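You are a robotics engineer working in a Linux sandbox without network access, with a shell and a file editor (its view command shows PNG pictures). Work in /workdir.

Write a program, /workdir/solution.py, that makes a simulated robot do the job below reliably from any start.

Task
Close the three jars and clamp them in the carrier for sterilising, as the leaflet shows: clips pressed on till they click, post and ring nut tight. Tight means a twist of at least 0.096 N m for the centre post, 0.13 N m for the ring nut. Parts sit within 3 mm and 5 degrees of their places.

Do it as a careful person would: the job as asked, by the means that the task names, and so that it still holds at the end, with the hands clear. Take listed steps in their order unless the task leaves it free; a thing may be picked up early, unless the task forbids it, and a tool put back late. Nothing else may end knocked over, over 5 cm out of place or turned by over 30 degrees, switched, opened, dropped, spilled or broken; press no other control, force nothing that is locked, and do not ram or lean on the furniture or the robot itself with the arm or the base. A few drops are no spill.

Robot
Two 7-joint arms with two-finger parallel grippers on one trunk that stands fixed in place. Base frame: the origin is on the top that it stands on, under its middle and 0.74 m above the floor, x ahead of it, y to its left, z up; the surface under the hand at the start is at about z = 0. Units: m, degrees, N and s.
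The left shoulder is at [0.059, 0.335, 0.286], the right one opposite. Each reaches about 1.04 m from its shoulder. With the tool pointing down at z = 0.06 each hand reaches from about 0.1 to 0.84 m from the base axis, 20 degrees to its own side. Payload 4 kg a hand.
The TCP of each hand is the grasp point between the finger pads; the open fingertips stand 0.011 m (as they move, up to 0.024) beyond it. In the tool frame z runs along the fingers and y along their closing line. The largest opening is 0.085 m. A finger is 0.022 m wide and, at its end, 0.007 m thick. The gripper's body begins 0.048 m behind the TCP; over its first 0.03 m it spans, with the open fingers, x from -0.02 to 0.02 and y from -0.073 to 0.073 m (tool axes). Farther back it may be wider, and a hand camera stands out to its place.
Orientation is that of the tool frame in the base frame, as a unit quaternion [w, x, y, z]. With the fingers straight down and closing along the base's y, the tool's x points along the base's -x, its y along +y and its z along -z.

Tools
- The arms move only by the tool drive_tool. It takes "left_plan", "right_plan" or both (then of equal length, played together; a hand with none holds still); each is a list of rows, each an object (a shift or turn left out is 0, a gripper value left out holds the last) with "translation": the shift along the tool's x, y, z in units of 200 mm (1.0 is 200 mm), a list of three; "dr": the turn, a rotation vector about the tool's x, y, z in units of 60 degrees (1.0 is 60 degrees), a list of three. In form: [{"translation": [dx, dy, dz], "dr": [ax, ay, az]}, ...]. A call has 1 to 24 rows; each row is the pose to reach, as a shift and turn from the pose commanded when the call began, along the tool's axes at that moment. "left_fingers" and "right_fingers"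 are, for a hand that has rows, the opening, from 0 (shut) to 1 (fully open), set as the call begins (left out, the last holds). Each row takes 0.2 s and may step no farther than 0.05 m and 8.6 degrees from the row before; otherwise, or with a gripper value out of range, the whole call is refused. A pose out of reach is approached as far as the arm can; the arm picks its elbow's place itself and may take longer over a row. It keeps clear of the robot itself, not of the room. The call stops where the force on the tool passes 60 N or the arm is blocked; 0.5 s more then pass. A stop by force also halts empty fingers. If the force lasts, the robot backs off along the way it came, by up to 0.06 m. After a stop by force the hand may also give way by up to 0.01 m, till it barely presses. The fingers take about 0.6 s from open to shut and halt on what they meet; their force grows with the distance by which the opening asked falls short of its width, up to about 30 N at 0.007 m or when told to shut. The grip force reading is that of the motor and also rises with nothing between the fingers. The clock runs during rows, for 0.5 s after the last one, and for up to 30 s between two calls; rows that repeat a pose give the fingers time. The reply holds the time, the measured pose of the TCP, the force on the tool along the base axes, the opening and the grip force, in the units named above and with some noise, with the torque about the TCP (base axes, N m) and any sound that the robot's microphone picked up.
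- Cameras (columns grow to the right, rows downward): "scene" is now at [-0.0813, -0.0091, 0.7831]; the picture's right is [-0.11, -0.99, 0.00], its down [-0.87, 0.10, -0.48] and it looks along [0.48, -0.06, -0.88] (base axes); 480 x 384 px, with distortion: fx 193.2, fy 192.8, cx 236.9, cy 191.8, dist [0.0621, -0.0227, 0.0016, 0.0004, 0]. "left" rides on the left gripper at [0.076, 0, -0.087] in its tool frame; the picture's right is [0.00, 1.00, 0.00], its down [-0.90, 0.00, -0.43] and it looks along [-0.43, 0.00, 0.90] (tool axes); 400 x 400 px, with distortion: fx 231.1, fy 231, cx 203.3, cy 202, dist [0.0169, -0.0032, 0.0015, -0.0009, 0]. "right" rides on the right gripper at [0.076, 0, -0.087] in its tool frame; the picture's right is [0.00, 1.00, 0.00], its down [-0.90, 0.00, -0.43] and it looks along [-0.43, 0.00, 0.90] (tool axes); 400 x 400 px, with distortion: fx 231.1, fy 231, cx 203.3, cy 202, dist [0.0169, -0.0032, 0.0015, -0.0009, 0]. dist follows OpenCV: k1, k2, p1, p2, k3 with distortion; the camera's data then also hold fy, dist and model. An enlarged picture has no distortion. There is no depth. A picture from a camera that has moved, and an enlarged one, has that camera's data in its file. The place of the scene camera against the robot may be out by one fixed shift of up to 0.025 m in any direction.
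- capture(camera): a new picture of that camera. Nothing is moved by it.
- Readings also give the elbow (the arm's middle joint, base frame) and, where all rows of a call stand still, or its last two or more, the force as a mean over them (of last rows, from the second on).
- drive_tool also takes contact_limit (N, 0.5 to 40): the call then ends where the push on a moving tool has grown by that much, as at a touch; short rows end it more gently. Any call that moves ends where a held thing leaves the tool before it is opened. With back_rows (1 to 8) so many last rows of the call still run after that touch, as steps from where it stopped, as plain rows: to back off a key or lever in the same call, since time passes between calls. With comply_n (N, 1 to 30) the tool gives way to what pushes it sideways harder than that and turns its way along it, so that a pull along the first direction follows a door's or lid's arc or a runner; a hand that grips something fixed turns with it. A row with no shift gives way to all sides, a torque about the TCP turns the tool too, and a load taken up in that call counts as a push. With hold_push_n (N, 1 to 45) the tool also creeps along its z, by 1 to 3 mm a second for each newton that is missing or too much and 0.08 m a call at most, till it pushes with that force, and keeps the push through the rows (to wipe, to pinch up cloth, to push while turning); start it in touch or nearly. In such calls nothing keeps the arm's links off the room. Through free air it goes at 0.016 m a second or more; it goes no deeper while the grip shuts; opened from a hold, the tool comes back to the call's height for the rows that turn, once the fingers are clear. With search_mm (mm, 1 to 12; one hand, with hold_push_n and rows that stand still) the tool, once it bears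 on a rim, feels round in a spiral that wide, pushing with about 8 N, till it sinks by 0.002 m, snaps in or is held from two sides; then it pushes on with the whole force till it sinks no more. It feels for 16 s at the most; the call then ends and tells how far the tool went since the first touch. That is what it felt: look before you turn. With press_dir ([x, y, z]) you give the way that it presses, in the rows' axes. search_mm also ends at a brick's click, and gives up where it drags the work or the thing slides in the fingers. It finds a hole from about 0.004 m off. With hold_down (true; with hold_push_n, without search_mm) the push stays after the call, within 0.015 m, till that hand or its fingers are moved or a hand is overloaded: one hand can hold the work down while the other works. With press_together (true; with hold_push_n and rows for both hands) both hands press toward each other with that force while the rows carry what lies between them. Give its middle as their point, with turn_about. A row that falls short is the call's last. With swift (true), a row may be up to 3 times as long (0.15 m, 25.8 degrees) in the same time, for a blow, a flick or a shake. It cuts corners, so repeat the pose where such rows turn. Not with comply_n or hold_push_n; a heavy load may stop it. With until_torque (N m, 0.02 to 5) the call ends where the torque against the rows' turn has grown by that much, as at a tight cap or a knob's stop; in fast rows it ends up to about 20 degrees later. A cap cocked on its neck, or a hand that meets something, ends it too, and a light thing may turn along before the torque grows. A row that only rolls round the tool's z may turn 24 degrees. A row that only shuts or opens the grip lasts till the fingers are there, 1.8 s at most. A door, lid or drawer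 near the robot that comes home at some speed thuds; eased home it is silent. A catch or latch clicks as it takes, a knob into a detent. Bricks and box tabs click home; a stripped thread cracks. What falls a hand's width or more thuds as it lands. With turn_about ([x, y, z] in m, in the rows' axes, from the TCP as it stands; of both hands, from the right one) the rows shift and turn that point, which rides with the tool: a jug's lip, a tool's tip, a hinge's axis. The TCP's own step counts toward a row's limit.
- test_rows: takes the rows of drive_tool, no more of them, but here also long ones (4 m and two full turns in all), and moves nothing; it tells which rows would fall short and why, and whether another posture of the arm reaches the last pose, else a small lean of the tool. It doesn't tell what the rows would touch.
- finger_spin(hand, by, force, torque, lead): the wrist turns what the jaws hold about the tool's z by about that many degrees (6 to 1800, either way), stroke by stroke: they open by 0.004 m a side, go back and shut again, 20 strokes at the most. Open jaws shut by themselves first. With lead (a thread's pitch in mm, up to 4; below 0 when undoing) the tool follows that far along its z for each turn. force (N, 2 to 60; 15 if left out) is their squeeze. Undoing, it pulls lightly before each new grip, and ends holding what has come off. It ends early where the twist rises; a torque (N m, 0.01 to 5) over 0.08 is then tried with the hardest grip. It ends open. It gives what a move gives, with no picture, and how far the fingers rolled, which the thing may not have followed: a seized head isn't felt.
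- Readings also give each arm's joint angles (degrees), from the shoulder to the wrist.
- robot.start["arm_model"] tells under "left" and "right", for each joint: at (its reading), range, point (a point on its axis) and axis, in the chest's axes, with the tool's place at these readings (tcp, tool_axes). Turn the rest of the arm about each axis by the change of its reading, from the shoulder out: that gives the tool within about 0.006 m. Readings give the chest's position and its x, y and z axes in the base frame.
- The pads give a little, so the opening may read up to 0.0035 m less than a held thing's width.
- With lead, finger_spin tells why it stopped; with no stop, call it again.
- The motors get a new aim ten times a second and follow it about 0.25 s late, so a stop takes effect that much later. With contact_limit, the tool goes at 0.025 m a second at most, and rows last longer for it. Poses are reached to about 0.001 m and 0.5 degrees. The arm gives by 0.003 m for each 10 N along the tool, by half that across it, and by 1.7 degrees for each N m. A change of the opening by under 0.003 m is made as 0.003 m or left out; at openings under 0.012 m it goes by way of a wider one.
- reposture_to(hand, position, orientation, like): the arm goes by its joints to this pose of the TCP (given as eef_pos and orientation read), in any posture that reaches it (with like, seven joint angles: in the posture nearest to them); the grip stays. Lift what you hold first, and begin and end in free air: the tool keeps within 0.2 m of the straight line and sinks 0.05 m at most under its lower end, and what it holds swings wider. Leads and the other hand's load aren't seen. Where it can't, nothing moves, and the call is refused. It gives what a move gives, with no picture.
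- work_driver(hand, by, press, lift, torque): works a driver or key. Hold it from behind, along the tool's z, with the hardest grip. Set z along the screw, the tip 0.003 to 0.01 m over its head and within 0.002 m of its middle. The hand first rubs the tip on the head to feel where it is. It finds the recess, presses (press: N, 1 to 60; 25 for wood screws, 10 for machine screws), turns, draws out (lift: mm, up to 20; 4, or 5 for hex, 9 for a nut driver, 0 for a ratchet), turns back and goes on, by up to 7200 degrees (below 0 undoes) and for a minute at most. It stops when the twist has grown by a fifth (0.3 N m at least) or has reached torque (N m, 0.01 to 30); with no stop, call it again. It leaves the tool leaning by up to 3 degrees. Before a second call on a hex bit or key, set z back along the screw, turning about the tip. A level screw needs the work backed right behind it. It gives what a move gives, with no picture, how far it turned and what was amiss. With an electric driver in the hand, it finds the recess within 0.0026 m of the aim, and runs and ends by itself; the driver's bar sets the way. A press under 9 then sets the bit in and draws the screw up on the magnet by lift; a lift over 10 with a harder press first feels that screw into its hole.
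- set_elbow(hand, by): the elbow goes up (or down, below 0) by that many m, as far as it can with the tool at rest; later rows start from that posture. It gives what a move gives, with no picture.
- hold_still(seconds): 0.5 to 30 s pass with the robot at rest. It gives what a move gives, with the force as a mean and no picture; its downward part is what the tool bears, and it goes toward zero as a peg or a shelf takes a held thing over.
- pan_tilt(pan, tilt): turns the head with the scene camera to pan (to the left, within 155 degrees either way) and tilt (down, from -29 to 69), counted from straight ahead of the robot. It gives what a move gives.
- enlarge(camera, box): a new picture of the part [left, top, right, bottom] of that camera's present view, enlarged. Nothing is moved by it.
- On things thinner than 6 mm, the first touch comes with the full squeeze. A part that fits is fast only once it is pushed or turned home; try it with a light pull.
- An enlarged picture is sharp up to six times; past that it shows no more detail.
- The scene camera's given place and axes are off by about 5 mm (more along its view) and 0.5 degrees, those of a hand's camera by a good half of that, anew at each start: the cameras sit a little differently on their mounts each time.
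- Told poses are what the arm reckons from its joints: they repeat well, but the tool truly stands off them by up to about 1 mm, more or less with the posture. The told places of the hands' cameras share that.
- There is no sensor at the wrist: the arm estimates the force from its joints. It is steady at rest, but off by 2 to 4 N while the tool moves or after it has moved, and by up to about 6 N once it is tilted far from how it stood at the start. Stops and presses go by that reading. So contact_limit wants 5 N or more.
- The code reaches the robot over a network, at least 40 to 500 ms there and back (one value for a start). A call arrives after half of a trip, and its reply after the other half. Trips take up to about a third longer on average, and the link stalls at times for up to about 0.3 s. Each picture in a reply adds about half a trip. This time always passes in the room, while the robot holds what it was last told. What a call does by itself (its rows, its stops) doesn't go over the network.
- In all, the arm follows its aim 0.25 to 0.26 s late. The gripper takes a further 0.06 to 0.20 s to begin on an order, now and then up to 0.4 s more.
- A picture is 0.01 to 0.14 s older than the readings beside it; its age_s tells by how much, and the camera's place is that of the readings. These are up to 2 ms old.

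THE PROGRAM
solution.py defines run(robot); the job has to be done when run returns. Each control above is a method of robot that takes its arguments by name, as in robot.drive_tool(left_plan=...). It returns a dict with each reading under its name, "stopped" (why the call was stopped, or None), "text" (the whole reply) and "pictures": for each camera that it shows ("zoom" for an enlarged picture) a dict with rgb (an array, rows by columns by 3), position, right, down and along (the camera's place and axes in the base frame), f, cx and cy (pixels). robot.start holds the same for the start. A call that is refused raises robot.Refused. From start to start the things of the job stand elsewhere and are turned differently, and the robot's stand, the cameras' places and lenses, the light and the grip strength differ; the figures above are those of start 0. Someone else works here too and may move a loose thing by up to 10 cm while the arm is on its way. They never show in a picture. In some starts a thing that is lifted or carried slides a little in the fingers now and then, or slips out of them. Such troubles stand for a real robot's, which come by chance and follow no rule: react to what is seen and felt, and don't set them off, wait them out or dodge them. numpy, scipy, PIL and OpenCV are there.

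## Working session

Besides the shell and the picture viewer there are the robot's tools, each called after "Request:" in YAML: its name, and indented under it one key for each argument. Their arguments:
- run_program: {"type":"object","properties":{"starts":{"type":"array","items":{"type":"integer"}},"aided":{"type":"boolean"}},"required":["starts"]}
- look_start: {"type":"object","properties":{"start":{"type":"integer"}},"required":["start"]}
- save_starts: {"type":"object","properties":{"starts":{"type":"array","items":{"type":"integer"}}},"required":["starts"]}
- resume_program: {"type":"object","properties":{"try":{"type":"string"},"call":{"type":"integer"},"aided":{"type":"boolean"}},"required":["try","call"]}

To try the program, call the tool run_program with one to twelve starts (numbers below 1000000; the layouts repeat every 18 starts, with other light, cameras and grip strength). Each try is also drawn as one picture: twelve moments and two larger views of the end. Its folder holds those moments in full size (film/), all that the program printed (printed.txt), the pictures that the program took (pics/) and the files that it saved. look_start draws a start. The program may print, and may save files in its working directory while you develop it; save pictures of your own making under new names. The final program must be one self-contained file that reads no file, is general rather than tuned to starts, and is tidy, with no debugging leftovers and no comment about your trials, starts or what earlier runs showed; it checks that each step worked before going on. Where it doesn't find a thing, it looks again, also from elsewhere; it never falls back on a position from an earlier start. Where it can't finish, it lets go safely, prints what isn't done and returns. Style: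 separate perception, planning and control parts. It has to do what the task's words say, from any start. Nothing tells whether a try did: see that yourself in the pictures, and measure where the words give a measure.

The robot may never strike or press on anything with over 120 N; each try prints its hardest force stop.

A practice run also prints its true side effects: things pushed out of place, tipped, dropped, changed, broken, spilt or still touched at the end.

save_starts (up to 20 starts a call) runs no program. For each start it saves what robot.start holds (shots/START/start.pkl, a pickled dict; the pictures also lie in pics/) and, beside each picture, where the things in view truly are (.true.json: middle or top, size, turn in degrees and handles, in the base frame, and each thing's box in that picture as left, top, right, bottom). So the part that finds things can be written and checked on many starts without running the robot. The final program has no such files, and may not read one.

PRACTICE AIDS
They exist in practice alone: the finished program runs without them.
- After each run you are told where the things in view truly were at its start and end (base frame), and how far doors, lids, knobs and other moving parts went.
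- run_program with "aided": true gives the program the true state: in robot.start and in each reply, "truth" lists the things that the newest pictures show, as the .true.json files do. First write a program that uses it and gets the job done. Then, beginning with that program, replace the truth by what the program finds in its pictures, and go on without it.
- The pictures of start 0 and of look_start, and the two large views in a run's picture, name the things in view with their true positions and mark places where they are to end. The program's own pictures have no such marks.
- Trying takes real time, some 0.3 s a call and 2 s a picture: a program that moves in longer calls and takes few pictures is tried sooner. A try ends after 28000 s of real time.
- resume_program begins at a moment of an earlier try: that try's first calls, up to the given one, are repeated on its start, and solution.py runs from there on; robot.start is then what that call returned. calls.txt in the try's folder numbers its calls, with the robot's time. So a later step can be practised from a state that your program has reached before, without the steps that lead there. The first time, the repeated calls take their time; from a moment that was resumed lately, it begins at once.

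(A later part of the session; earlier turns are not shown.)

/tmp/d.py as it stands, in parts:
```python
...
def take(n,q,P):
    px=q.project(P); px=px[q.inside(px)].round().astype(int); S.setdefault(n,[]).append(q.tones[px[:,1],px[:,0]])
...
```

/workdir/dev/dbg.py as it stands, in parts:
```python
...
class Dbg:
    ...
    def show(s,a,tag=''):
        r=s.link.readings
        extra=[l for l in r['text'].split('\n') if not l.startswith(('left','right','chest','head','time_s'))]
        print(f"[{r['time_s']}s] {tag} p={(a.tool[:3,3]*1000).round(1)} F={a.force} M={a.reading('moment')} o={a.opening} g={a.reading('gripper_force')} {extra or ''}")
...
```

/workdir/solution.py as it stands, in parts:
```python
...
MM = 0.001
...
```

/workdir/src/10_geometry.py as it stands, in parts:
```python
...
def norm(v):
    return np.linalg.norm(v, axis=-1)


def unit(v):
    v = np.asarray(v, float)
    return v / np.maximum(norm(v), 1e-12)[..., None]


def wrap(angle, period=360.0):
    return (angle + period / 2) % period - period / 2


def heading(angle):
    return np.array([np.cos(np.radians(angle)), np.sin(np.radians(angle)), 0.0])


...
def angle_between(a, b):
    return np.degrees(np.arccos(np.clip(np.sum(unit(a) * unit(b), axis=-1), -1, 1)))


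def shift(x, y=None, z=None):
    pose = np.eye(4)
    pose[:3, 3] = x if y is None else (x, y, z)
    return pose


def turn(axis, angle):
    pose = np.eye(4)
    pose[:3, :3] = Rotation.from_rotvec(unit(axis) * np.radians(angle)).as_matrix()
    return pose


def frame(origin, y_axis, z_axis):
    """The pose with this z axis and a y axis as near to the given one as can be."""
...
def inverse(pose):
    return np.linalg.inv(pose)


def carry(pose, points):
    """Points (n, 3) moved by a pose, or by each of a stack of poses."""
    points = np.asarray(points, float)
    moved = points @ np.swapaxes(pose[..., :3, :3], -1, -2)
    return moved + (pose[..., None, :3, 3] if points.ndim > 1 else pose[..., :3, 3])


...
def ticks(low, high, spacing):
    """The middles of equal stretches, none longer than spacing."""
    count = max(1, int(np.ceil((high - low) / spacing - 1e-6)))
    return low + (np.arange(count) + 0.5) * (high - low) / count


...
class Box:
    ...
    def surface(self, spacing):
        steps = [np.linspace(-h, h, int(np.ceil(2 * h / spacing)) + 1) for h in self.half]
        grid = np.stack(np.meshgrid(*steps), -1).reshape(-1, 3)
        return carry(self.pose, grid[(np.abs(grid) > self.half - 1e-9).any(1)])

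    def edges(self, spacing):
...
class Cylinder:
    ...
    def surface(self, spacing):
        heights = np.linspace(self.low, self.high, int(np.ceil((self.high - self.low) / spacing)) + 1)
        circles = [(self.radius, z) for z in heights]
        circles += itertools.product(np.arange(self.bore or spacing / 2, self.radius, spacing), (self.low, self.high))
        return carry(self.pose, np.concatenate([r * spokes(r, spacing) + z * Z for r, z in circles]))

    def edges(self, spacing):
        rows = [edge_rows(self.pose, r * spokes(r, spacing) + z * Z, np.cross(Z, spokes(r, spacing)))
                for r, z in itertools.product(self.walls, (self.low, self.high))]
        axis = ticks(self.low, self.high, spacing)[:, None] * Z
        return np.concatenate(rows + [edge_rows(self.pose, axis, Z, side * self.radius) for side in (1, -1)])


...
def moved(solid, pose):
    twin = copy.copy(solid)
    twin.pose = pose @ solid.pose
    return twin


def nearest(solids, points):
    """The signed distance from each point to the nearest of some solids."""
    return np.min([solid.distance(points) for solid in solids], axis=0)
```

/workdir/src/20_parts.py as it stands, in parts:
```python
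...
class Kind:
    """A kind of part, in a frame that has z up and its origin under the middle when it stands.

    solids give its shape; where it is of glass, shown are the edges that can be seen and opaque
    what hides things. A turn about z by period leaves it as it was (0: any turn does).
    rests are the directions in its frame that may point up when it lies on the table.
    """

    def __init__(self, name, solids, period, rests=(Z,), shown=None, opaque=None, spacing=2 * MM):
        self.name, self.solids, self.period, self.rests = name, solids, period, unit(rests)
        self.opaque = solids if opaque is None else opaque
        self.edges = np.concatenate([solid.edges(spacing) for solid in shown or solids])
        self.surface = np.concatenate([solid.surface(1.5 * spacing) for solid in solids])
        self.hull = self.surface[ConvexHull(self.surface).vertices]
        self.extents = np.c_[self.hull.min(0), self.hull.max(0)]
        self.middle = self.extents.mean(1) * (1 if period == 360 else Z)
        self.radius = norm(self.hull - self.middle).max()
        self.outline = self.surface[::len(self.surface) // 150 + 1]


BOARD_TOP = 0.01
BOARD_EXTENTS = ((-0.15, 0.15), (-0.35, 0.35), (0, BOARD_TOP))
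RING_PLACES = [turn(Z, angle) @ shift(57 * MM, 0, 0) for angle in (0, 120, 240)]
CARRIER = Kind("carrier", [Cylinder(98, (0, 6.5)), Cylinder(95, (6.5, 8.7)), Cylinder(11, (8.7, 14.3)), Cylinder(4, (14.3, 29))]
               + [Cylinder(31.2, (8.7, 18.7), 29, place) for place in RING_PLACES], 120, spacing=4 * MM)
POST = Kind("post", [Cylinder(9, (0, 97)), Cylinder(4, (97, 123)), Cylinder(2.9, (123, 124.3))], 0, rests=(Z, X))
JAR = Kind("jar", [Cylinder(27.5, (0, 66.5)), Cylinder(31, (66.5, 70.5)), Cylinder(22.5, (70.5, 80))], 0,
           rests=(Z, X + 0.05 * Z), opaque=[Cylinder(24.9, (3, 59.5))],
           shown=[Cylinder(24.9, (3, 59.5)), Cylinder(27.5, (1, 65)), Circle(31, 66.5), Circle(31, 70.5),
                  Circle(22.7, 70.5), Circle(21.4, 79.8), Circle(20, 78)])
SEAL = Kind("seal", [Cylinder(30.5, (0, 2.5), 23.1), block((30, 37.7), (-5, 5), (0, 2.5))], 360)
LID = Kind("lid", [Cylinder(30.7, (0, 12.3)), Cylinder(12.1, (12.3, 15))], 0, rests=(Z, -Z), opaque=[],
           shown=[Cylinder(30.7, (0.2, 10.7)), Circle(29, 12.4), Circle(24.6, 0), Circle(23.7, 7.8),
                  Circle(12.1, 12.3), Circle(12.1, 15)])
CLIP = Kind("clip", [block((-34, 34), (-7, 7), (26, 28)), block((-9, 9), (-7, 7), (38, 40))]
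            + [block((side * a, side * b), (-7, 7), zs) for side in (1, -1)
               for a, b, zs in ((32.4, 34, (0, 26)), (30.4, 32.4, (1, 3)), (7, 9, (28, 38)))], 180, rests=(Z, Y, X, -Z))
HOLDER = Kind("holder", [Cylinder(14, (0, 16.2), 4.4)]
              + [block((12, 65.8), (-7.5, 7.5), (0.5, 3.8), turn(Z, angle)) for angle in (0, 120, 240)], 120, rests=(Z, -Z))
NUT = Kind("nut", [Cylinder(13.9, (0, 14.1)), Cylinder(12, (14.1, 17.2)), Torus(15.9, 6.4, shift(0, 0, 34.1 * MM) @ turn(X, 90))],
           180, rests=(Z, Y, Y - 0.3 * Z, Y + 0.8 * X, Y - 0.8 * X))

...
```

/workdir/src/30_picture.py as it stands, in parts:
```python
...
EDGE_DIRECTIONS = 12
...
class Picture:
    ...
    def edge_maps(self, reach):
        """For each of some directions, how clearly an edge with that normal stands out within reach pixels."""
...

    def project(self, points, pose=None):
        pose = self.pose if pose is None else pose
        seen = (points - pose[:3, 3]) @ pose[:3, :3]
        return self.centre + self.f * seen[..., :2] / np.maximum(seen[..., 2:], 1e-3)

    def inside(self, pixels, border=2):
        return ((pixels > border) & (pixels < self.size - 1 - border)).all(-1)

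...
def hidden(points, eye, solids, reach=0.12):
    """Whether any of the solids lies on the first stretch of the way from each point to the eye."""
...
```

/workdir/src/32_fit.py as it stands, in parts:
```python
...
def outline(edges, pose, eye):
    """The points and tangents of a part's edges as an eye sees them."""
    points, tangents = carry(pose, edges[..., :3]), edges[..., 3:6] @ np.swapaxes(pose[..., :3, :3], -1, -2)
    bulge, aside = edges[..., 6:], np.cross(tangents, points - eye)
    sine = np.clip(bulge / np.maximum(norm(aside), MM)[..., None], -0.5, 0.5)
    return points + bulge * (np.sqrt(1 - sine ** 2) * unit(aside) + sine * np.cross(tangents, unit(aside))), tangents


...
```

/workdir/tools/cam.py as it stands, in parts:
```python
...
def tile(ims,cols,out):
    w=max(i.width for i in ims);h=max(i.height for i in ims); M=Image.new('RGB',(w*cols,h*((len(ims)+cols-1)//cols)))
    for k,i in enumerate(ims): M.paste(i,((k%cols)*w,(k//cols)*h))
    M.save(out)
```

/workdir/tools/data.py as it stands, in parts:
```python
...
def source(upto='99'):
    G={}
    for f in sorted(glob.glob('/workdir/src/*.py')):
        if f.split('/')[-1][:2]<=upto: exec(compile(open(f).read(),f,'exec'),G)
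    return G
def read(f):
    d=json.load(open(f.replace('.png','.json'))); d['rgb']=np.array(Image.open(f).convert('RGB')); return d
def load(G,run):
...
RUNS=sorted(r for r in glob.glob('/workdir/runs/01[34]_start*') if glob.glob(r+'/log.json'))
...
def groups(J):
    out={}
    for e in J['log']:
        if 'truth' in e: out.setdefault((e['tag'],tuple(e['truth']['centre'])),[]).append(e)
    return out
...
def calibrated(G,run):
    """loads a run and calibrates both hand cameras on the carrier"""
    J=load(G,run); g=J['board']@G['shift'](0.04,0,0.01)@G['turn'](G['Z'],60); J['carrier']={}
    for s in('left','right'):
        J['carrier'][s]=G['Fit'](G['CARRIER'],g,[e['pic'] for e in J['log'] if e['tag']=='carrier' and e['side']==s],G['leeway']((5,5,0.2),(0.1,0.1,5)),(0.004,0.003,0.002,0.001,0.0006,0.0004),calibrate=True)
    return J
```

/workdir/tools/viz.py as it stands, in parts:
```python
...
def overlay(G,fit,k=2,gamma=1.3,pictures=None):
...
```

View /workdir/v/t.png

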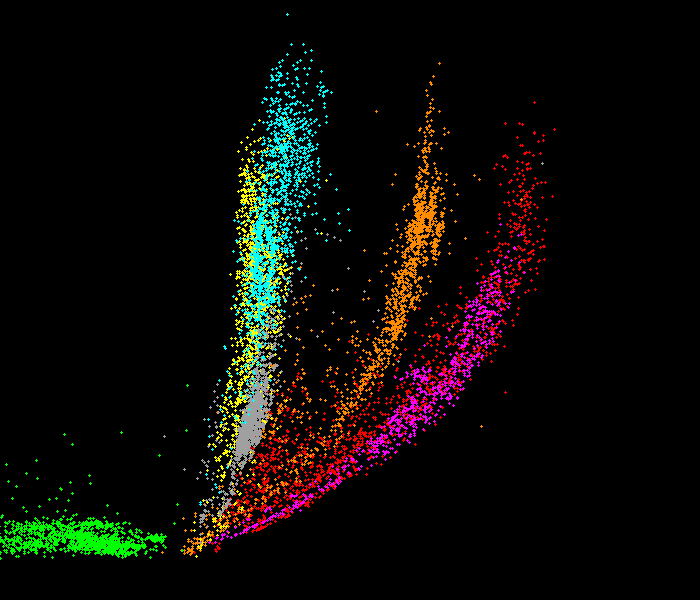

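```bash
cd /workdir && python3 - <<'E'
p='src/20_parts.py'; s=open(p).read()
s=s.replace('''    rests are the directions in its frame that may point up when it lies on the table.
    """

    def __init__(self, name, solids, period, rests=(Z,), shown=None, opaque=None, spacing=2 * MM):
        self.name, self.solids, self.period, self.rests = name, solids, period, unit(rests)
''','''    rests are the directions in its frame that may point up when it lies on the table.
    colour is a hue, the spread of that hue and the least saturation.
    """

    def __init__(self, name, solids, period, rests=(Z,), colour=None, shown=None, opaque=None, spacing=2 * MM):
        self.name, self.solids, self.period, self.rests, self.colour = name, solids, period, unit(rests), colour
''')
s=s.replace('BOARD_TOP = 0.01\n','RED, ORANGE, BRASS, GREEN, PALE_GREEN = (4, 7, 0.35), (20, 6, 0.6), (42, 10, 0.85), (145, 25, 0.4), (130, 45, 0.2)\nBOARD_TOP = 0.01\n')
s=s.replace('0, rests=(Z, X))','0, (Z, X), BRASS)').replace('''0,
           rests=(Z, X + 0.05 * Z), opaque''','''0,
           (Z, X + 0.05 * Z), RED, opaque''').replace('(0, 2.5))], 360)','(0, 2.5))], 360, colour=ORANGE)').replace('0, rests=(Z, -Z), opaque=[]','0, (Z, -Z), PALE_GREEN, opaque=[]')
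s=s.replace('180, rests=(Z, Y, X, -Z))','180, (Z, Y, X, -Z))').replace('120, rests=(Z, -Z))','120, (Z, -Z), GREEN)').replace('180, rests=(Z, Y, Y - 0.3 * Z, Y + 0.8 * X, Y - 0.8 * X))','180, (Z, Y, Y + 0.8 * X, Y - 0.8 * X), BRASS)')
open(p,'w').write(s)
p='src/30_picture.py'; s=open(p).read()
s=s.replace('''    def project(self, points, pose=None):''','''    def colour_map(self, hue, spread, least):
        hues, saturations, _ = np.moveaxis(cv2.cvtColor(cv2.GaussianBlur(self.rgb, (0, 0), 1), cv2.COLOR_RGB2HSV), -1, 0)
        return np.exp(-0.5 * (wrap(hues - hue) / spread) ** 2) * np.clip(4 * saturations / least - 3, 0, 1)

    def project(self, points, pose=None):''')
open(p,'w').write(s)
E
cat > src/34_search.py <<'E'
# ======================================================================================
# Perception: searching pictures for a part
# ======================================================================================

def grid(*axes):
    return np.stack(np.meshgrid(*axes, indexing="ij"), -1).reshape(-1, len(axes))


def ball_directions(count):
    height = ticks(-1, 1, 2 / count)
    angle = np.pi * (3 - np.sqrt(5)) * np.arange(count)
    return np.c_[np.sqrt(1 - height ** 2)[:, None] * np.c_[np.cos(angle), np.sin(angle)], height]


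def thinned(items, count):
    return items[np.linspace(0, len(items) - 1, count).astype(int)]


class Template:
    """For each side from which a kind may be seen, a sample of the edges that show; and points inside it."""

    SIDES = ball_directions(150)

    def __init__(self, kind):
        eyes = kind.middle + 0.3 * self.SIDES[:, None]
        points, tangents = outline(kind.edges, np.eye(4), eyes)
        shows = norm(np.cross(tangents, unit(points - eyes))) > 0.4
        shows[shows] = ~hidden(points[shows], np.broadcast_to(eyes, points.shape)[shows], kind.opaque)
        self.kind = kind
        self.samples = np.array([thinned(np.flatnonzero(row), 64) for row in shows])
        inner = grid(*(ticks(low, high, 2.5 * MM) for low, high in kind.extents))
        self.core = thinned(inner[nearest(kind.opaque or kind.solids, inner) < -0.7 * MM], 23)

    def project(self, poses, picture):
        """For each pose the edge points that show, and the angles of their normals in the picture."""
        eye = picture.pose[:3, 3]
        side = np.einsum("nji,nj->ni", poses[:, :3, :3], eye - carry(poses, self.kind.middle))
        points, tangents = outline(self.kind.edges[self.samples[(side @ self.SIDES.T).argmax(1)]], poses, eye)
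        along = picture.project(points + MM * tangents) - picture.project(points)
        return points, np.arctan2(along[..., 0], -along[..., 1])


@functools.cache
def template(kind):
    return Template(kind)


def weighted_samples(picture, maps, points, layers, weights, shifts):
    """Sums (poses, sums, shifts) over what some layers of maps hold where shifted points show in a picture."""
    maps[:, [0, -1]] = maps[:, :, [0, -1]] = 0
    points, moves = np.float32(carry(inverse(picture.pose), points))[..., None], np.float32(shifts @ picture.pose[:3, :3]).T
    sums, (_, height, width) = [], maps.shape
    for batch in np.array_split(np.arange(len(points)), len(points) * len(shifts) // 2000 + 1):
        scale = np.float32(picture.f) / np.maximum(points[batch, :, 2] + moves[2], 0.01)
        column, row = (np.clip((points[batch, :, k] + moves[k]) * scale + np.float32(picture.centre[k] + 0.5),
                               0, size - 1).astype(np.int32) for k, size in enumerate((width, height)))
        sums.append(np.float32(weights[batch]) @ maps.take((layers[batch, :, None] * height + row) * width + column))
    return np.concatenate(sums)


class Scan:
    """Rates many poses of a part at once, by its colour and by the edges within a tolerance of its outline."""

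    def __init__(self, pictures, tolerance):
        self.edges, self.colours = {}, {}
        for picture in pictures:
            distance = (picture.pose[2, 3] - 0.02) / max(-picture.pose[2, 2], 0.5)
            self.edges[picture] = picture.edge_maps(max(1, round(tolerance * picture.f / distance)))

    def edge_share(self, kind, poses, shifts, picture):
        """The shares of the lengthwise and of the crosswise edges that show."""
        points, normals = template(kind).project(poses, picture)
        doubled = np.exp(2j * normals)
        weights = 1 + np.array([[1], [-1]]) * np.cos(np.angle(doubled * doubled.mean(1, keepdims=True).conj()))[:, None]
        layers = np.round(normals / np.pi * EDGE_DIRECTIONS).astype(np.int32) % EDGE_DIRECTIONS
        return weighted_samples(picture, self.edges[picture], points, layers,
                                weights / np.maximum(weights.sum(2, keepdims=True), 8), shifts)

    def colour_share(self, kind, poses, shifts, picture):
        if (picture, kind.colour) not in self.colours:
            self.colours[picture, kind.colour] = picture.colour_map(*kind.colour)[None]
        points = carry(poses, template(kind).core)
        layers = np.zeros(points.shape[:2], np.int32)
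        return weighted_samples(picture, self.colours[picture, kind.colour], points, layers,
                                layers[:, None] + 1 / layers.shape[1], shifts)

    def rate(self, kind, poses, shifts=np.zeros((1, 3))):
        """The rating of each pose, moved by each shift."""
        shares, views = np.zeros((len(poses), 3, len(shifts))), np.zeros(len(shifts))
        middle = carry(poses, kind.middle).mean(0)
        for picture in self.edges:
            in_view = picture.inside(picture.project(middle + shifts), border=8)
            if in_view.any():
                shares[:, :2, in_view] += self.edge_share(kind, poses, shifts[in_view], picture)
                if kind.colour:
                    shares[:, 2:, in_view] += self.colour_share(kind, poses, shifts[in_view], picture)
                views += in_view
        return (np.sqrt(np.maximum(shares[:, :2], 0).prod(1)) + 0.3 * shares[:, 2]) / np.maximum(views, 1)


@functools.cache
def attitudes(kind, leans=(0,)):
    """Poses of a kind in all its rests and turns, with its middle above the origin and its foot at z = 0."""
    poses = []
    for rest in kind.rests:
        level = inverse(frame(np.zeros(3), np.cross(rest, X + 0.1 * Y), rest)) @ shift(-kind.middle)
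        span = norm(np.cross(kind.hull - kind.middle, rest)).max()
        for yaw in ticks(0, kind.period if abs(rest[2]) == 1 else 360, np.degrees(7 * MM / span)):
            poses += [turn(heading(yaw + way), lean) @ turn(Z, yaw) @ level
                      for lean in leans for way in range(0, 360, 45 if lean else 360)]
    poses = np.array(poses)
    poses[:, 2, 3] -= carry(poses, kind.hull)[..., 2].min(1)
    return poses


def difference(kind, a, b):
    """How far two poses of a kind differ, as far as its shape lets one tell."""
    return nearest(kind.solids, carry(inverse(a) @ b, kind.outline)).max()


def peaks(kind, scan, poses, shifts, count, apart):
    """The best rated of some poses and shifts, none of them like a better one."""
    ratings = scan.rate(kind, poses, shifts)
    found = []
    for index in np.argsort(-ratings.max(1))[:30 * count]:
        pose = shift(shifts[ratings[index].argmax()]) @ poses[index]
        if len(found) < count and all(difference(kind, pose, other) > apart for other in found):
            found.append(pose)
    return found


def polished(kind, scan, pose):
    """Climbs from a pose to a better rated one nearby; gives the rating and that pose."""
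    for step in (2.5 * MM, 1.5 * MM, 1.0 * MM):
        middle, moves = carry(pose, kind.middle), grid(*[(-1, 0, 1)] * 3)
        poses = np.tile(np.eye(4), (len(moves), 1, 1))
        poses[:, :3, :3] = Rotation.from_rotvec(1.5 * step / kind.radius * moves).as_matrix()
        poses = shift(middle) @ poses @ shift(-middle) @ pose
        ratings = scan.rate(kind, poses, step * moves)
        best = np.unravel_index(ratings.argmax(), ratings.shape)
        pose = shift(step * moves[best[1]]) @ poses[best[0]]
    return ratings.max(), pose


def identify(kind, point, pictures, blockers=(), spread=0.012):
    """The best fit of a kind that rests, in any attitude, on the level of a point and near it."""
    scan, across = Scan(pictures, 2.2 * MM), ticks(-spread, spread, 3.5 * MM)
    guesses = peaks(kind, scan, shift(point) @ attitudes(kind, (0, 13, 26)), grid(across, across, (-5 * MM, 0, 5 * MM)), 12, 3 * MM)
    scan = Scan(pictures, 1.2 * MM)
    guesses = sorted((polished(kind, scan, guess) for guess in guesses), key=lambda guess: -guess[0])
    return max((Fit(kind, guess, pictures, reaches=Fit.REACHES[1:], blockers=blockers) for _, guess in guesses[:3]),
               key=lambda fit: fit.score)


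def sightings(kind, scan, places, count):
    """The places, on a level grid of patches, where a kind most likely lies: (rating, pose), the best first."""
    across = ticks(-0.04, 0.04, 4 * MM)
    shifts, poses, found = grid(across, across, (0,)), attitudes(kind), []
    for place in places:
        ratings = scan.rate(kind, shift(place) @ poses, shifts)
        best = ratings.max(0).reshape(len(across), -1)
        for index in np.flatnonzero(best == ndimage.maximum_filter(best, 7)):
            found.append((best.flat[index], shift(place + shifts[index]) @ poses[ratings[:, index].argmax()]))
    return sorted(found, key=lambda sighting: -sighting[0])[:count]


E
cat > /tmp/e.py <<'E'
import sys,time; sys.path.insert(0,'/workdir/tools')
from data import *; from viz import *
G=source('44'); globals().update({k:v for k,v in G.items() if not k.startswith('__')})
np.set_printoptions(precision=2,suppress=True,linewidth=200)
K={k.name:k for k in [JAR,SEAL,LID,HOLDER,POST,NUT,CLIP]}; rng=np.random.default_rng(0)
for run in RUNS[int(sys.argv[1])::2]:
    J=calibrated(G,run); out=[]; t0=time.time()
    for (tag,c),es in groups(J).items():
        t=es[0]['truth']; k=K[tag]; P=np.array([*(np.array(es[0]['target'][:2])+rng.normal(0,0.003,2)),0.007 if tag!='seal' else 0.012])
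        f=identify(k,P,[e['pic'] for e in es]); w=carry(f.pose,k.hull); err=(w.min(0)+w.max(0))/2-c
        tilt=angle_between(f.pose[:3,2],Z); bad=f.score<0.4 or (abs(tilt-t['tilt'])>4 and tag!='seal')
        out.append(f"{'!!' if bad else ''}{tag}{len(es)} {f.score:.2f}"+(f" t{tilt:.0f}/{t['tilt']} e{norm(err)*1e3:.0f}" if t['tilt'] or bad else ''))
    print(run[-7:],'%.0fs'%(time.time()-t0),' | '.join(out))
E
export OMP_NUM_THREADS=1; (python3 /tmp/e.py 0 > /tmp/o0 2>&1 & python3 /tmp/e.py 1 > /tmp/o1 2>&1; wait); cat /tmp/o0 /tmp/o1
```

```text
start18 14s nut3 0.80 t91/91 e2 | post3 0.63 | jar3 0.62 | jar3 0.60 | jar3 0.64 | seal3 0.80 | seal3 0.79 | seal3 0.81 | clip3 0.74 t90/90 e6 | clip3 0.73 t89/90 e5 | clip3 0.75 t89/90 e2 | lid3 0.74 | lid3 0.77 | lid3 0.78 | holder3 0.71
start20 12s post3 0.61 | nut3 0.83 t106/106 e6 | jar3 0.61 | jar3 0.66 | jar3 0.64 | seal3 0.79 | seal3 0.80 | seal3 0.81 | clip3 0.67 t117/117 e5 | lid3 0.60 t7/7 e1 | clip3 0.66 t91/92 e1 | clip3 0.76 t90/90 e3 | lid3 0.75 | lid3 0.75 | holder3 0.71
start23 12s post3 0.59 | jar3 0.64 | jar3 0.66 | jar3 0.65 | seal3 0.81 | seal3 0.77 | seal3 0.82 | clip3 0.62 t107/109 e3 | !!clip3 0.21 t79/90 e22 | clip3 0.71 t89/90 e5 | lid3 0.56 | lid3 0.59 | lid3 0.67 | holder3 0.77 | nut3 0.80
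start25 12s nut3 0.80 t91/91 e3 | post3 0.54 | jar3 0.65 | jar3 0.64 | jar3 0.59 | seal3 0.79 | seal3 0.75 | seal3 0.78 | clip3 0.59 t115/115 e5 | clip3 0.74 | clip3 0.73 t90/90 e2 | lid3 0.54 t19/19 e2 | lid3 0.59 | lid3 0.60 | holder3 0.72
start19 14s post3 0.62 | nut3 0.82 t106/106 e6 | jar3 0.54 | jar3 0.57 | jar3 0.53 | seal3 0.80 | seal3 0.80 | seal3 0.81 | clip3 0.64 t89/90 e2 | clip3 0.74 t89/90 e4 | clip3 0.71 t90/90 e3 | lid3 0.58 t17/17 e2 | lid3 0.62 | lid3 0.66 | holder3 0.73
start21 11s nut3 0.86 t121/121 e7 | jar3 0.68 | post3 0.68 | jar3 0.68 | jar3 0.62 | seal3 0.82 | seal3 0.83 | seal3 0.83 | clip2 0.68 t118/119 e5 | clip3 0.75 t89/90 e5 | clip3 0.72 t88/90 e1 | holder3 0.80 | !!lid3 0.21 t24/0 e20 | lid3 0.79 | lid3 0.81
start24 12s post3 0.68 | !!jar3 0.39 t87/87 e2 | jar3 0.65 | !!jar3 0.37 t87/87 e2 | seal3 0.82 | seal3 0.83 | seal3 0.80 | clip2 0.72 t88/90 e8 | clip3 0.72 t89/90 e2 | clip3 0.66 t90/90 e2 | lid3 0.73 | lid3 0.73 | lid3 0.75 | holder3 0.70 | nut3 0.79
start26 13s nut3 0.83 t89/90 e3 | post3 0.63 | jar3 0.64 | jar3 0.67 | jar3 0.41 t87/87 e2 | seal3 0.82 | seal3 0.84 | seal3 0.82 | lid3 0.72 | clip3 0.70 t91/90 e1 | clip3 0.77 t89/90 e5 | clip3 0.73 t90/90 e3 | lid3 0.71 | lid3 0.74 | holder3 0.76 t10/10 e24
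```

```bash
cd /workdir && cat > /tmp/f.py <<'E'
import sys,time; sys.path.insert(0,'/workdir/tools')
from data import *; from viz import *
G=source('44'); globals().update({k:v for k,v in G.items() if not k.startswith('__')})
np.set_printoptions(precision=2,suppress=True,linewidth=200)
J=calibrated(G,RUNS[5]); ims=[]
for (tag,c),es in groups(J).items():
    if tag=='jar' and es[0]['truth']['tilt']:
        f=identify(JAR,np.array([*c[:2],0]),[e['pic'] for e in es]); ims+=overlay(G,f,k=1.5)
M=Image.new('RGB',(1800,1200))
for i,im in enumerate(ims): M.paste(im,((i%3)*600,(i//3)*600))
M.save('/workdir/v/t.png')
E
cat > /tmp/c.py <<'E'
import sys,time; sys.path.insert(0,'/workdir/tools')
from data import *; from viz import *
G=source('44'); globals().update({k:v for k,v in G.items() if not k.startswith('__')})
np.set_printoptions(precision=2,suppress=True,linewidth=200)
KINDS=[(SEAL,3),(HOLDER,1),(JAR,3),(LID,3),(NUT,1),(POST,1),(CLIP,3)]
for run in RUNS[int(sys.argv[1])::2][:int(sys.argv[2])]:
    J=calibrated(G,run); pics=[e['pic'] for e in J['log'] if e['tag']=='tile']; B=J['board']
    scan=Scan(pics,float(sys.argv[3])*MM); t0=time.time(); known=[]; line_=[]
    places=carry(B,grid(ticks(-.32,.32,.08),ticks(-.4,.4,.08),[0.008]))
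    for k,n in KINDS:
        out=[]; got=0; seen=[]
        for r,T in sightings(k,scan,places,300):
            P=carry(T,k.middle); l=carry(inverse(B),P)
            if (l[0]>0.15 and l[1]<0.085) or np.hypot(l[0]-0.04,l[1])<0.105 or l[1]<-0.375 or any(norm(P[:2]-o)<0.02 for o in seen) or any(nearest(s,carry(T,k.outline)).min()<0 and (nearest(s,carry(T,k.outline))<0.004).mean()>0.25 for s in known): continue
            seen.append(P[:2])
            t=min((t for t in J['things'] if k.name in t['name']),key=lambda t:norm(np.array(t['centre'][:2])-P[:2])); dd=norm(np.array(t['centre'][:2])-P[:2]); ok=dd<0.025
            out.append(f"{r:.2f}"+('*%.0f'%(dd*1e3) if ok else '(%.2f,%.2f)'%tuple(l[:2])))
            if ok: got+=1; known.append([moved(s,T) for s in k.solids])
            if (got>=n and not ok) or len(out)>9: break
        line_.append(k.name+' '+' '.join(out))
    print(run[-7:],'%.0fs'%(time.time()-t0),' | '.join(line_))
E
export OMP_NUM_THREADS=1; python3 /tmp/f.py; (python3 /tmp/c.py 0 4 2.5 > /tmp/o0 2>&1 & python3 /tmp/c.py 1 4 2.5 > /tmp/o1 2>&1; wait); cat /tmp/o0 /tmp/o1
```

```text
start18 14s seal 0.80*2 0.72*4 0.67*6 0.45(0.09,-0.18) | holder 0.68*15 0.26*22 0.25(0.09,-0.19) | jar 0.49*1 0.49*1 0.45*1 0.41(0.00,0.29) | lid 0.69*2 0.68*2 0.65*0 0.47(0.10,0.29) | nut 0.61*1 0.47(-0.06,-0.36) | post 0.46(-0.05,-0.36) 0.45*0 0.45(-0.00,-0.36) | clip 0.48*1 0.47*3 0.40(-0.07,-0.07) 0.37*4 0.34(-0.00,0.29)
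start20 14s seal 0.78*7 0.75*4 0.67*7 0.41(0.00,-0.19) | holder 0.53*11 0.26(-0.09,-0.07) | jar 0.61*1 0.48*0 0.43(0.00,0.29) 0.42*1 0.22(-0.13,0.32) | lid 0.58*2 0.57*4 0.50*1 0.48(0.10,0.29) | nut 0.67*2 0.52(0.03,-0.36) | post 0.47*0 0.39(0.11,-0.36) | clip 0.39*1 0.36*4 0.33(-0.00,0.29) 0.31(-0.15,0.31) 0.30(-0.15,0.26) 0.30(0.17,0.40) 0.28(0.05,-0.35) 0.28(0.03,0.36) 0.28(0.11,0.34) 0.28(-0.07,0.35)
start23 14s seal 0.81*2 0.75*2 0.71*6 0.37(0.00,-0.18) | holder 0.60*15 0.28(-0.13,-0.12) | jar 0.57*4 0.56*2 0.42*2 0.42(0.00,0.29) | lid 0.61*2 0.59*2 0.58*2 0.48(0.10,0.29) | nut 0.76*3 0.44(-0.03,-0.36) | post 0.49*0 0.46(-0.03,-0.36) | clip 0.58*1 0.38(-0.07,-0.08) 0.33(-0.00,0.29) 0.32(-0.04,-0.08) 0.32(0.17,0.40) 0.31*3 0.31(0.03,0.35) 0.28(0.00,0.35) 0.28(-0.15,0.30) 0.27(-0.04,-0.29)
start25 13s seal 0.79*2 0.75*4 0.73*4 0.37(0.00,-0.18) | holder 0.63*15 0.25*11 0.16(0.00,0.35) | jar 0.53*4 0.46*1 0.43*0 0.40(0.00,0.29) | lid 0.63*2 0.57*2 0.44(-0.09,0.29) 0.39*2 0.22(0.07,-0.29) | nut 0.75*3 0.45(0.17,0.23) | post 0.52*0 0.48(-0.01,-0.36) | clip 0.42*2 0.40*1 0.38(-0.07,-0.08) 0.33(-0.04,-0.08) 0.31(-0.00,0.29) 0.30(0.14,-0.35) 0.29(-0.14,0.33) 0.29(0.03,0.35) 0.27(-0.07,0.35) 0.27(0.00,0.35)
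start19 14s seal 0.77*2 0.70*2 0.70*7 0.40(0.01,-0.19) | holder 0.69*11 0.27(-0.13,-0.12) | jar 0.45*2 0.44*2 0.42*4 0.38(0.00,0.29) | lid 0.62*2 0.57*4 0.45(-0.09,0.29) 0.45(0.01,0.29) 0.44(0.10,0.29) 0.42*2 0.23(-0.12,-0.11) | nut 0.70*2 0.46(0.14,-0.36) | post 0.59*0 0.41(0.13,-0.37) | clip 0.38*2 0.37*1 0.36*2 0.34(-0.00,0.29)
start21 13s seal 0.80*2 0.72*2 0.70*2 0.50(0.10,-0.17) | holder 0.68*15 0.27*11 0.15(0.01,0.36) | jar 0.51*3 0.45*2 0.40(0.01,0.29) 0.39*0 0.27(-0.11,0.29) | lid 0.68*1 0.66*2 0.62*3 0.46(0.10,0.29) | nut 0.59*18 0.43(0.04,-0.36) | post 0.45(0.03,-0.36) 0.41(-0.01,-0.36) 0.41*0 0.37(0.27,0.15) | clip 0.50*1 0.36*1 0.33(0.17,0.40) 0.32(-0.00,0.29) 0.30(-0.14,0.31) 0.29(-0.07,-0.08) 0.29(0.14,-0.31) 0.29(0.03,0.35) 0.28(-0.03,-0.08) 0.28(-0.12,0.34)
start24 14s seal 0.75*2 0.71*7 0.70*2 0.47(0.01,-0.21) | holder 0.53*11 0.23*22 0.15(-0.00,0.36) | jar 0.47*2 0.42(0.00,0.29) 0.40*6 0.34*15 0.21(0.01,0.31) | lid 0.63*3 0.58*1 0.58*2 0.46(-0.09,0.29) | nut 0.76*1 0.48(0.02,-0.34) | post 0.52*0 0.43(0.03,-0.36) | clip 0.54*1 0.44*3 0.32(-0.00,0.29) 0.31(0.17,0.40) 0.30(-0.30,-0.22) 0.30(0.00,0.35) 0.30(0.03,0.35) 0.29(-0.09,-0.08) 0.29*3 0.29(-0.04,-0.08)
start26 13s seal 0.74*7 0.70*7 0.68*7 0.45(0.09,-0.18) | holder 0.47*15 0.20(-0.10,-0.09) | jar 0.54*2 0.46*1 0.45*17 0.43(0.00,0.29) | lid 0.60*1 0.59*2 0.58*2 0.47(-0.09,0.29) | nut 0.46*18 0.43(0.03,-0.36) | post 0.46*0 0.42(-0.06,-0.36) | clip 0.37*1 0.35(-0.00,0.29) 0.32(-0.29,-0.33) 0.31*3 0.31(0.17,0.40) 0.29(0.03,0.36) 0.28(0.00,0.36) 0.27(0.11,0.34) 0.26(-0.07,0.35) 0.26(-0.15,0.28)
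```

View /workdir/v/t.png

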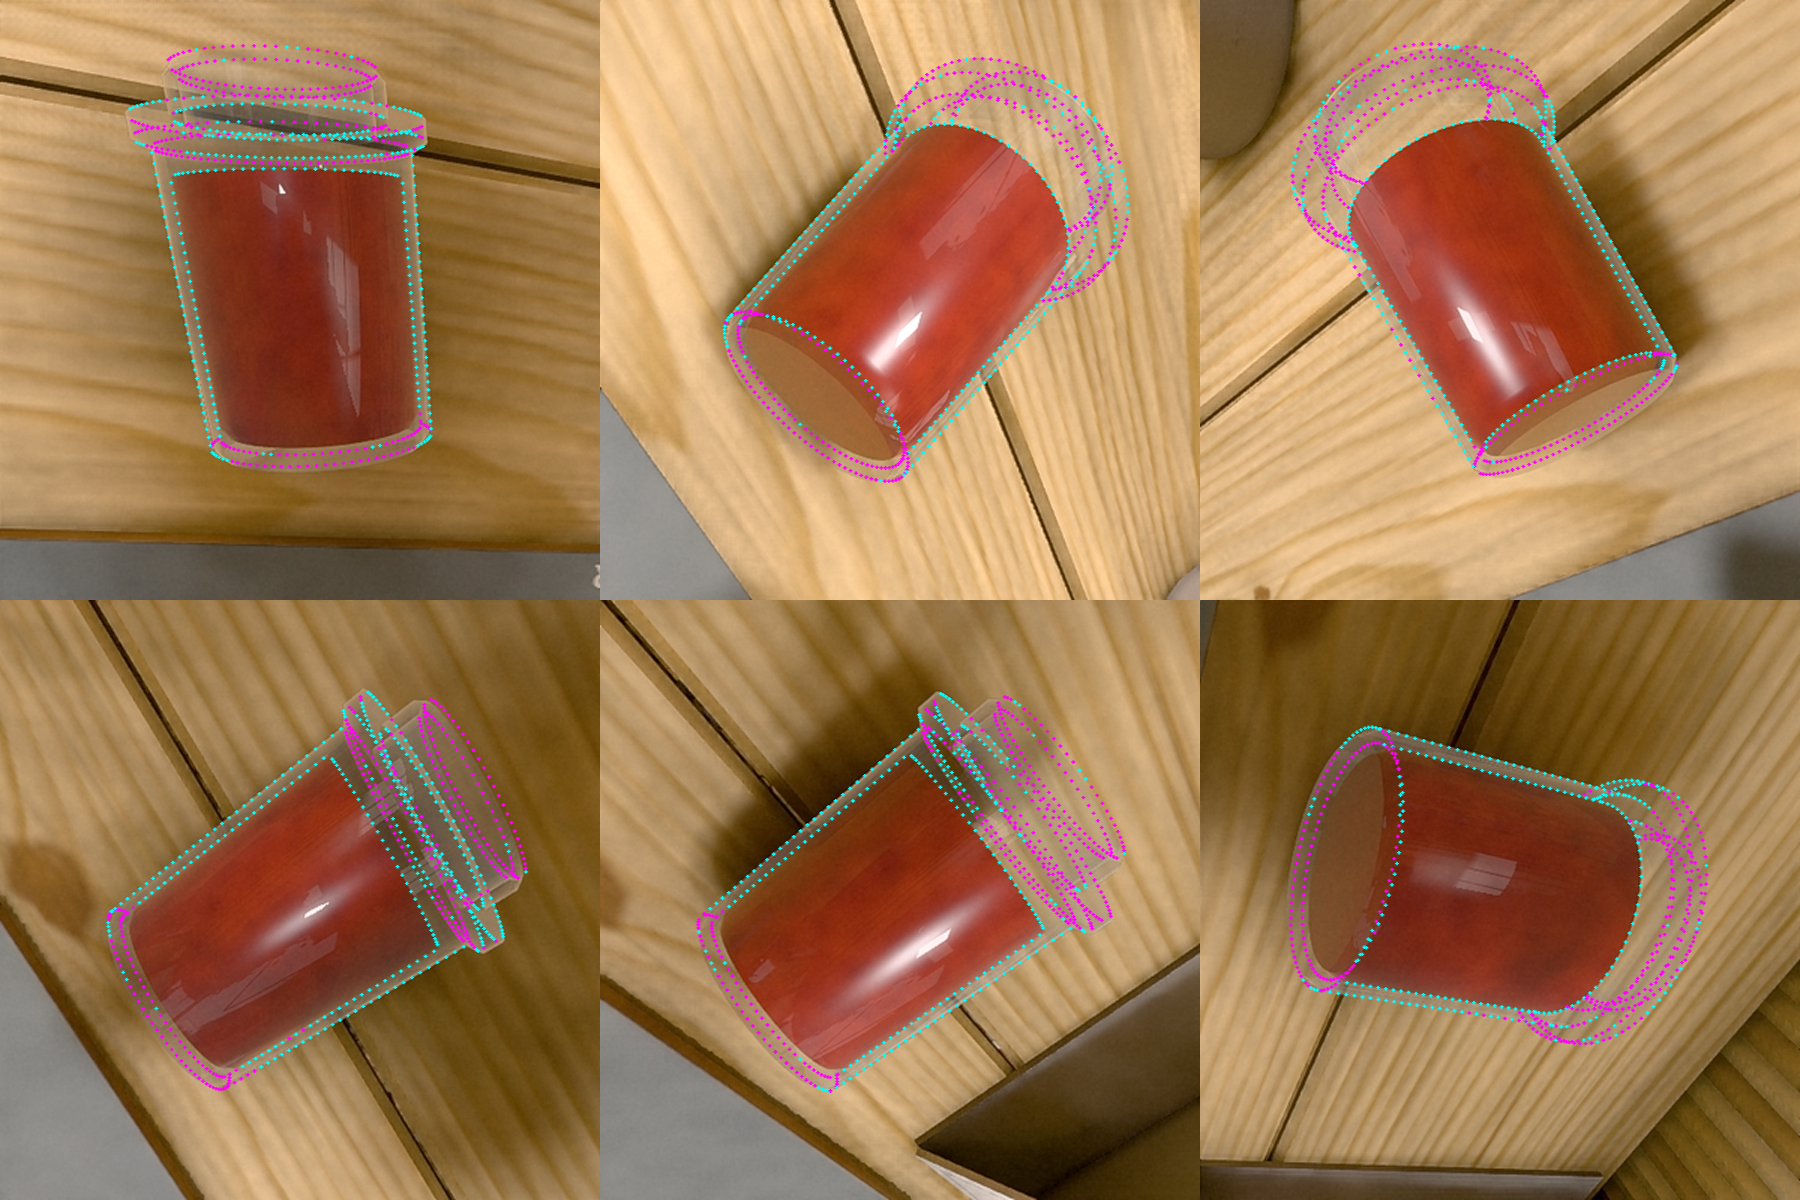

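```bash
cd /workdir && sed -i 's/Cylinder(24.9, (3, 59.5))/Cylinder(24.9, (4.5, 59.5))/g' src/20_parts.py && python3 - <<'E'
p='src/34_search.py'; s=open(p).read()
s=s.replace('''    def edge_share(self''','''    def blank(self, points):
        """Disregards what the pictures show within the outline of some points."""
        for picture, maps in self.edges.items():
            if (carry(inverse(picture.pose), points)[:, 2] > 0.02).all():
                covered = np.zeros(maps.shape[1:], np.uint8)
                cv2.fillConvexPoly(covered, cv2.convexHull(picture.project(points).astype(np.int32)), 1)
                maps[:, cv2.dilate(covered, np.ones((7, 7))) > 0] = 0

    def edge_share(self''')
s=s.replace('def sightings(kind, scan, places, count):','def sightings(kind, scan, places, count, leans=(0,)):').replace('attitudes(kind), []','attitudes(kind, leans), []')
open(p,'w').write(s)
s=open('/tmp/c.py').read()
s=s.replace("sightings(k,scan,places,300)","sightings(k,scan,places,300,eval(sys.argv[4]) if k is CLIP else (0,))")
s=s.replace("known.append([moved(s,T) for s in k.solids])","known.append([moved(s,T) for s in k.solids]); [scan.blank(s.surface(0.005)) for s in known[-1]]")
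s=s.replace("    places=","""    scan.blank(carry(J['carrier']['left'].pose,CARRIER.hull))
    c=carry(B,np.array([[-.15,-.35,0],[-.15,.35,0],[.15,.35,0],[.15,-.35,0]]))
    for a,b in zip(c,np.roll(c,1,0)): scan.blank(np.array([a,b,a+0.01*Z,b+0.01*Z]))
    places=""")
s=s.replace("line_.append(k.name+' '+' '.join(out))","line_.append(k.name+' '+' '.join(out)) if k in (CLIP,POST) else 0")
open('/tmp/c.py','w').write(s)
E
export OMP_NUM_THREADS=1; for a in "2.0 (0,)" "2.0 (0,24)"; do (python3 /tmp/c.py 0 4 $a > /tmp/o0 2>&1 & python3 /tmp/c.py 1 4 $a > /tmp/o1 2>&1; wait); cat /tmp/o0 /tmp/o1; done
```

```text
start18 17s post 0.43(-0.01,-0.37) 0.41(0.03,-0.37) 0.39*0 0.39(-0.05,-0.37) | clip 0.46*1 0.43*3 0.31*2 0.27(-0.29,-0.33)
start20 16s post 0.42*0 0.35(-0.16,-0.37) | clip 0.35*1 0.31*4 0.28(0.17,0.40) 0.24*1 0.22(0.03,0.36)
start23 15s post 0.43*0 0.41(-0.01,-0.37) | clip 0.55*1 0.31(0.17,0.40) 0.30*3 0.26(-0.04,-0.29) 0.22*25 0.22(-0.29,0.07)
start25 15s post 0.48*0 0.41(-0.03,-0.37) | clip 0.40*2 0.38*1 0.31*24 0.23(-0.00,-0.32)
start19 17s post 0.51*0 0.41(0.13,-0.37) | clip 0.36*2 0.33*2 0.29(0.17,0.40) 0.23(0.00,-0.26) 0.23(-0.01,-0.24) 0.22*1 0.22(0.03,0.36)
start21 15s post 0.38(0.04,-0.36) 0.37(0.22,0.11) 0.37*0 0.37(-0.01,-0.37) | clip 0.46*1 0.34*1 0.32(0.17,0.40) 0.23(0.04,-0.29) 0.23(-0.31,-0.28) 0.20(0.22,0.39) 0.20(0.03,-0.31) 0.20(0.19,0.38) 0.19(-0.27,-0.28) 0.17(-0.29,-0.17)
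start24 15s post 0.47*0 0.40(0.05,-0.36) | clip 0.50*1 0.36*3 0.30(0.17,0.40) 0.29(-0.30,-0.22) 0.27*3 0.23(0.19,0.40)
start26 14s post 0.43(-0.03,-0.37) 0.43(-0.01,-0.37) 0.41(0.03,-0.36) 0.41(-0.03,-0.35) 0.38*0 0.35(-0.14,-0.37) | clip 0.38*1 0.31(-0.29,-0.33) 0.31(0.17,0.40) 0.27*3 0.24(-0.04,-0.33) 0.24(0.03,0.36) 0.23(0.00,0.36) 0.23*16 0.22(-0.03,0.36)
start18 34s post 0.43(-0.01,-0.37) 0.41(0.03,-0.37) 0.39*0 0.39(-0.05,-0.37) | clip 0.46*1 0.43*3 0.39*2 0.28(-0.28,-0.32)
start20 34s post 0.42*0 0.35(-0.16,-0.37) | clip 0.37*1 0.32*3 0.30(0.16,0.40) 0.29(-0.25,-0.34) 0.26(-0.03,-0.25) 0.26(-0.26,-0.31) 0.25(-0.26,-0.35) 0.24*1 0.24(0.22,0.40)
start23 34s post 0.43*0 0.41(-0.01,-0.37) | clip 0.55*1 0.34*3 0.31(0.17,0.40) 0.28(-0.29,0.11) 0.27(-0.25,0.31) 0.26(-0.04,-0.29) 0.25(-0.17,-0.37) 0.25(-0.25,-0.37) 0.25(-0.27,-0.37) 0.24(-0.23,-0.32)
start25 34s post 0.48*0 0.41(-0.03,-0.37) | clip 0.40*2 0.38*1 0.31*24 0.30(-0.17,-0.37)
start19 33s post 0.51*0 0.41(0.13,-0.37) | clip 0.42*4 0.36*2 0.29(0.17,0.40) 0.27(-0.17,-0.37) 0.24*1 0.23(0.00,-0.26)
start21 33s post 0.38(0.04,-0.36) 0.37(0.22,0.11) 0.37*0 0.37(-0.01,-0.37) | clip 0.46*1 0.34*1 0.32(0.17,0.40) 0.32(-0.31,-0.28) 0.27(-0.29,-0.28) 0.23(0.04,-0.29) 0.23(0.16,0.38) 0.22(0.22,0.40) 0.22*3 0.22(0.19,0.40)
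start24 34s post 0.47*0 0.40(0.05,-0.36) | clip 0.50*1 0.36*3 0.30(0.17,0.40) 0.30(-0.32,-0.22) 0.28(-0.27,-0.37) 0.28(-0.17,-0.37) 0.27(-0.28,-0.22) 0.27*3 0.23(0.19,0.40)
start26 34s post 0.43(-0.03,-0.37) 0.43(-0.01,-0.37) 0.41(0.03,-0.36) 0.41(-0.03,-0.35) 0.38*0 0.35(-0.14,-0.37) | clip 0.38*1 0.31(-0.29,-0.33) 0.31(0.17,0.40) 0.27*3 0.25(0.14,-0.33) 0.25(-0.03,0.35) 0.24(-0.04,-0.33) 0.24(0.03,0.36) 0.23(0.00,0.36) 0.23*16
```

```bash
cd /workdir && cat > /tmp/f.py <<'E'
import sys,time; sys.path.insert(0,'/workdir/tools')
from data import *; from viz import *
G=source('44'); globals().update({k:v for k,v in G.items() if not k.startswith('__')})
ims=[]
for i in (1,3,6,7):
    J=load(G,RUNS[i]); ims+=[Image.open(e['file']) for e in J['log'] if e['tag']=='tile'][8:]
M=Image.new('RGB',(1600,1600))
for i,im in enumerate(ims): M.paste(im,((i%4)*400,(i//4)*400))
M.save('/workdir/v/t.png')
E
python3 /tmp/f.py
```

```text
(no output)
```

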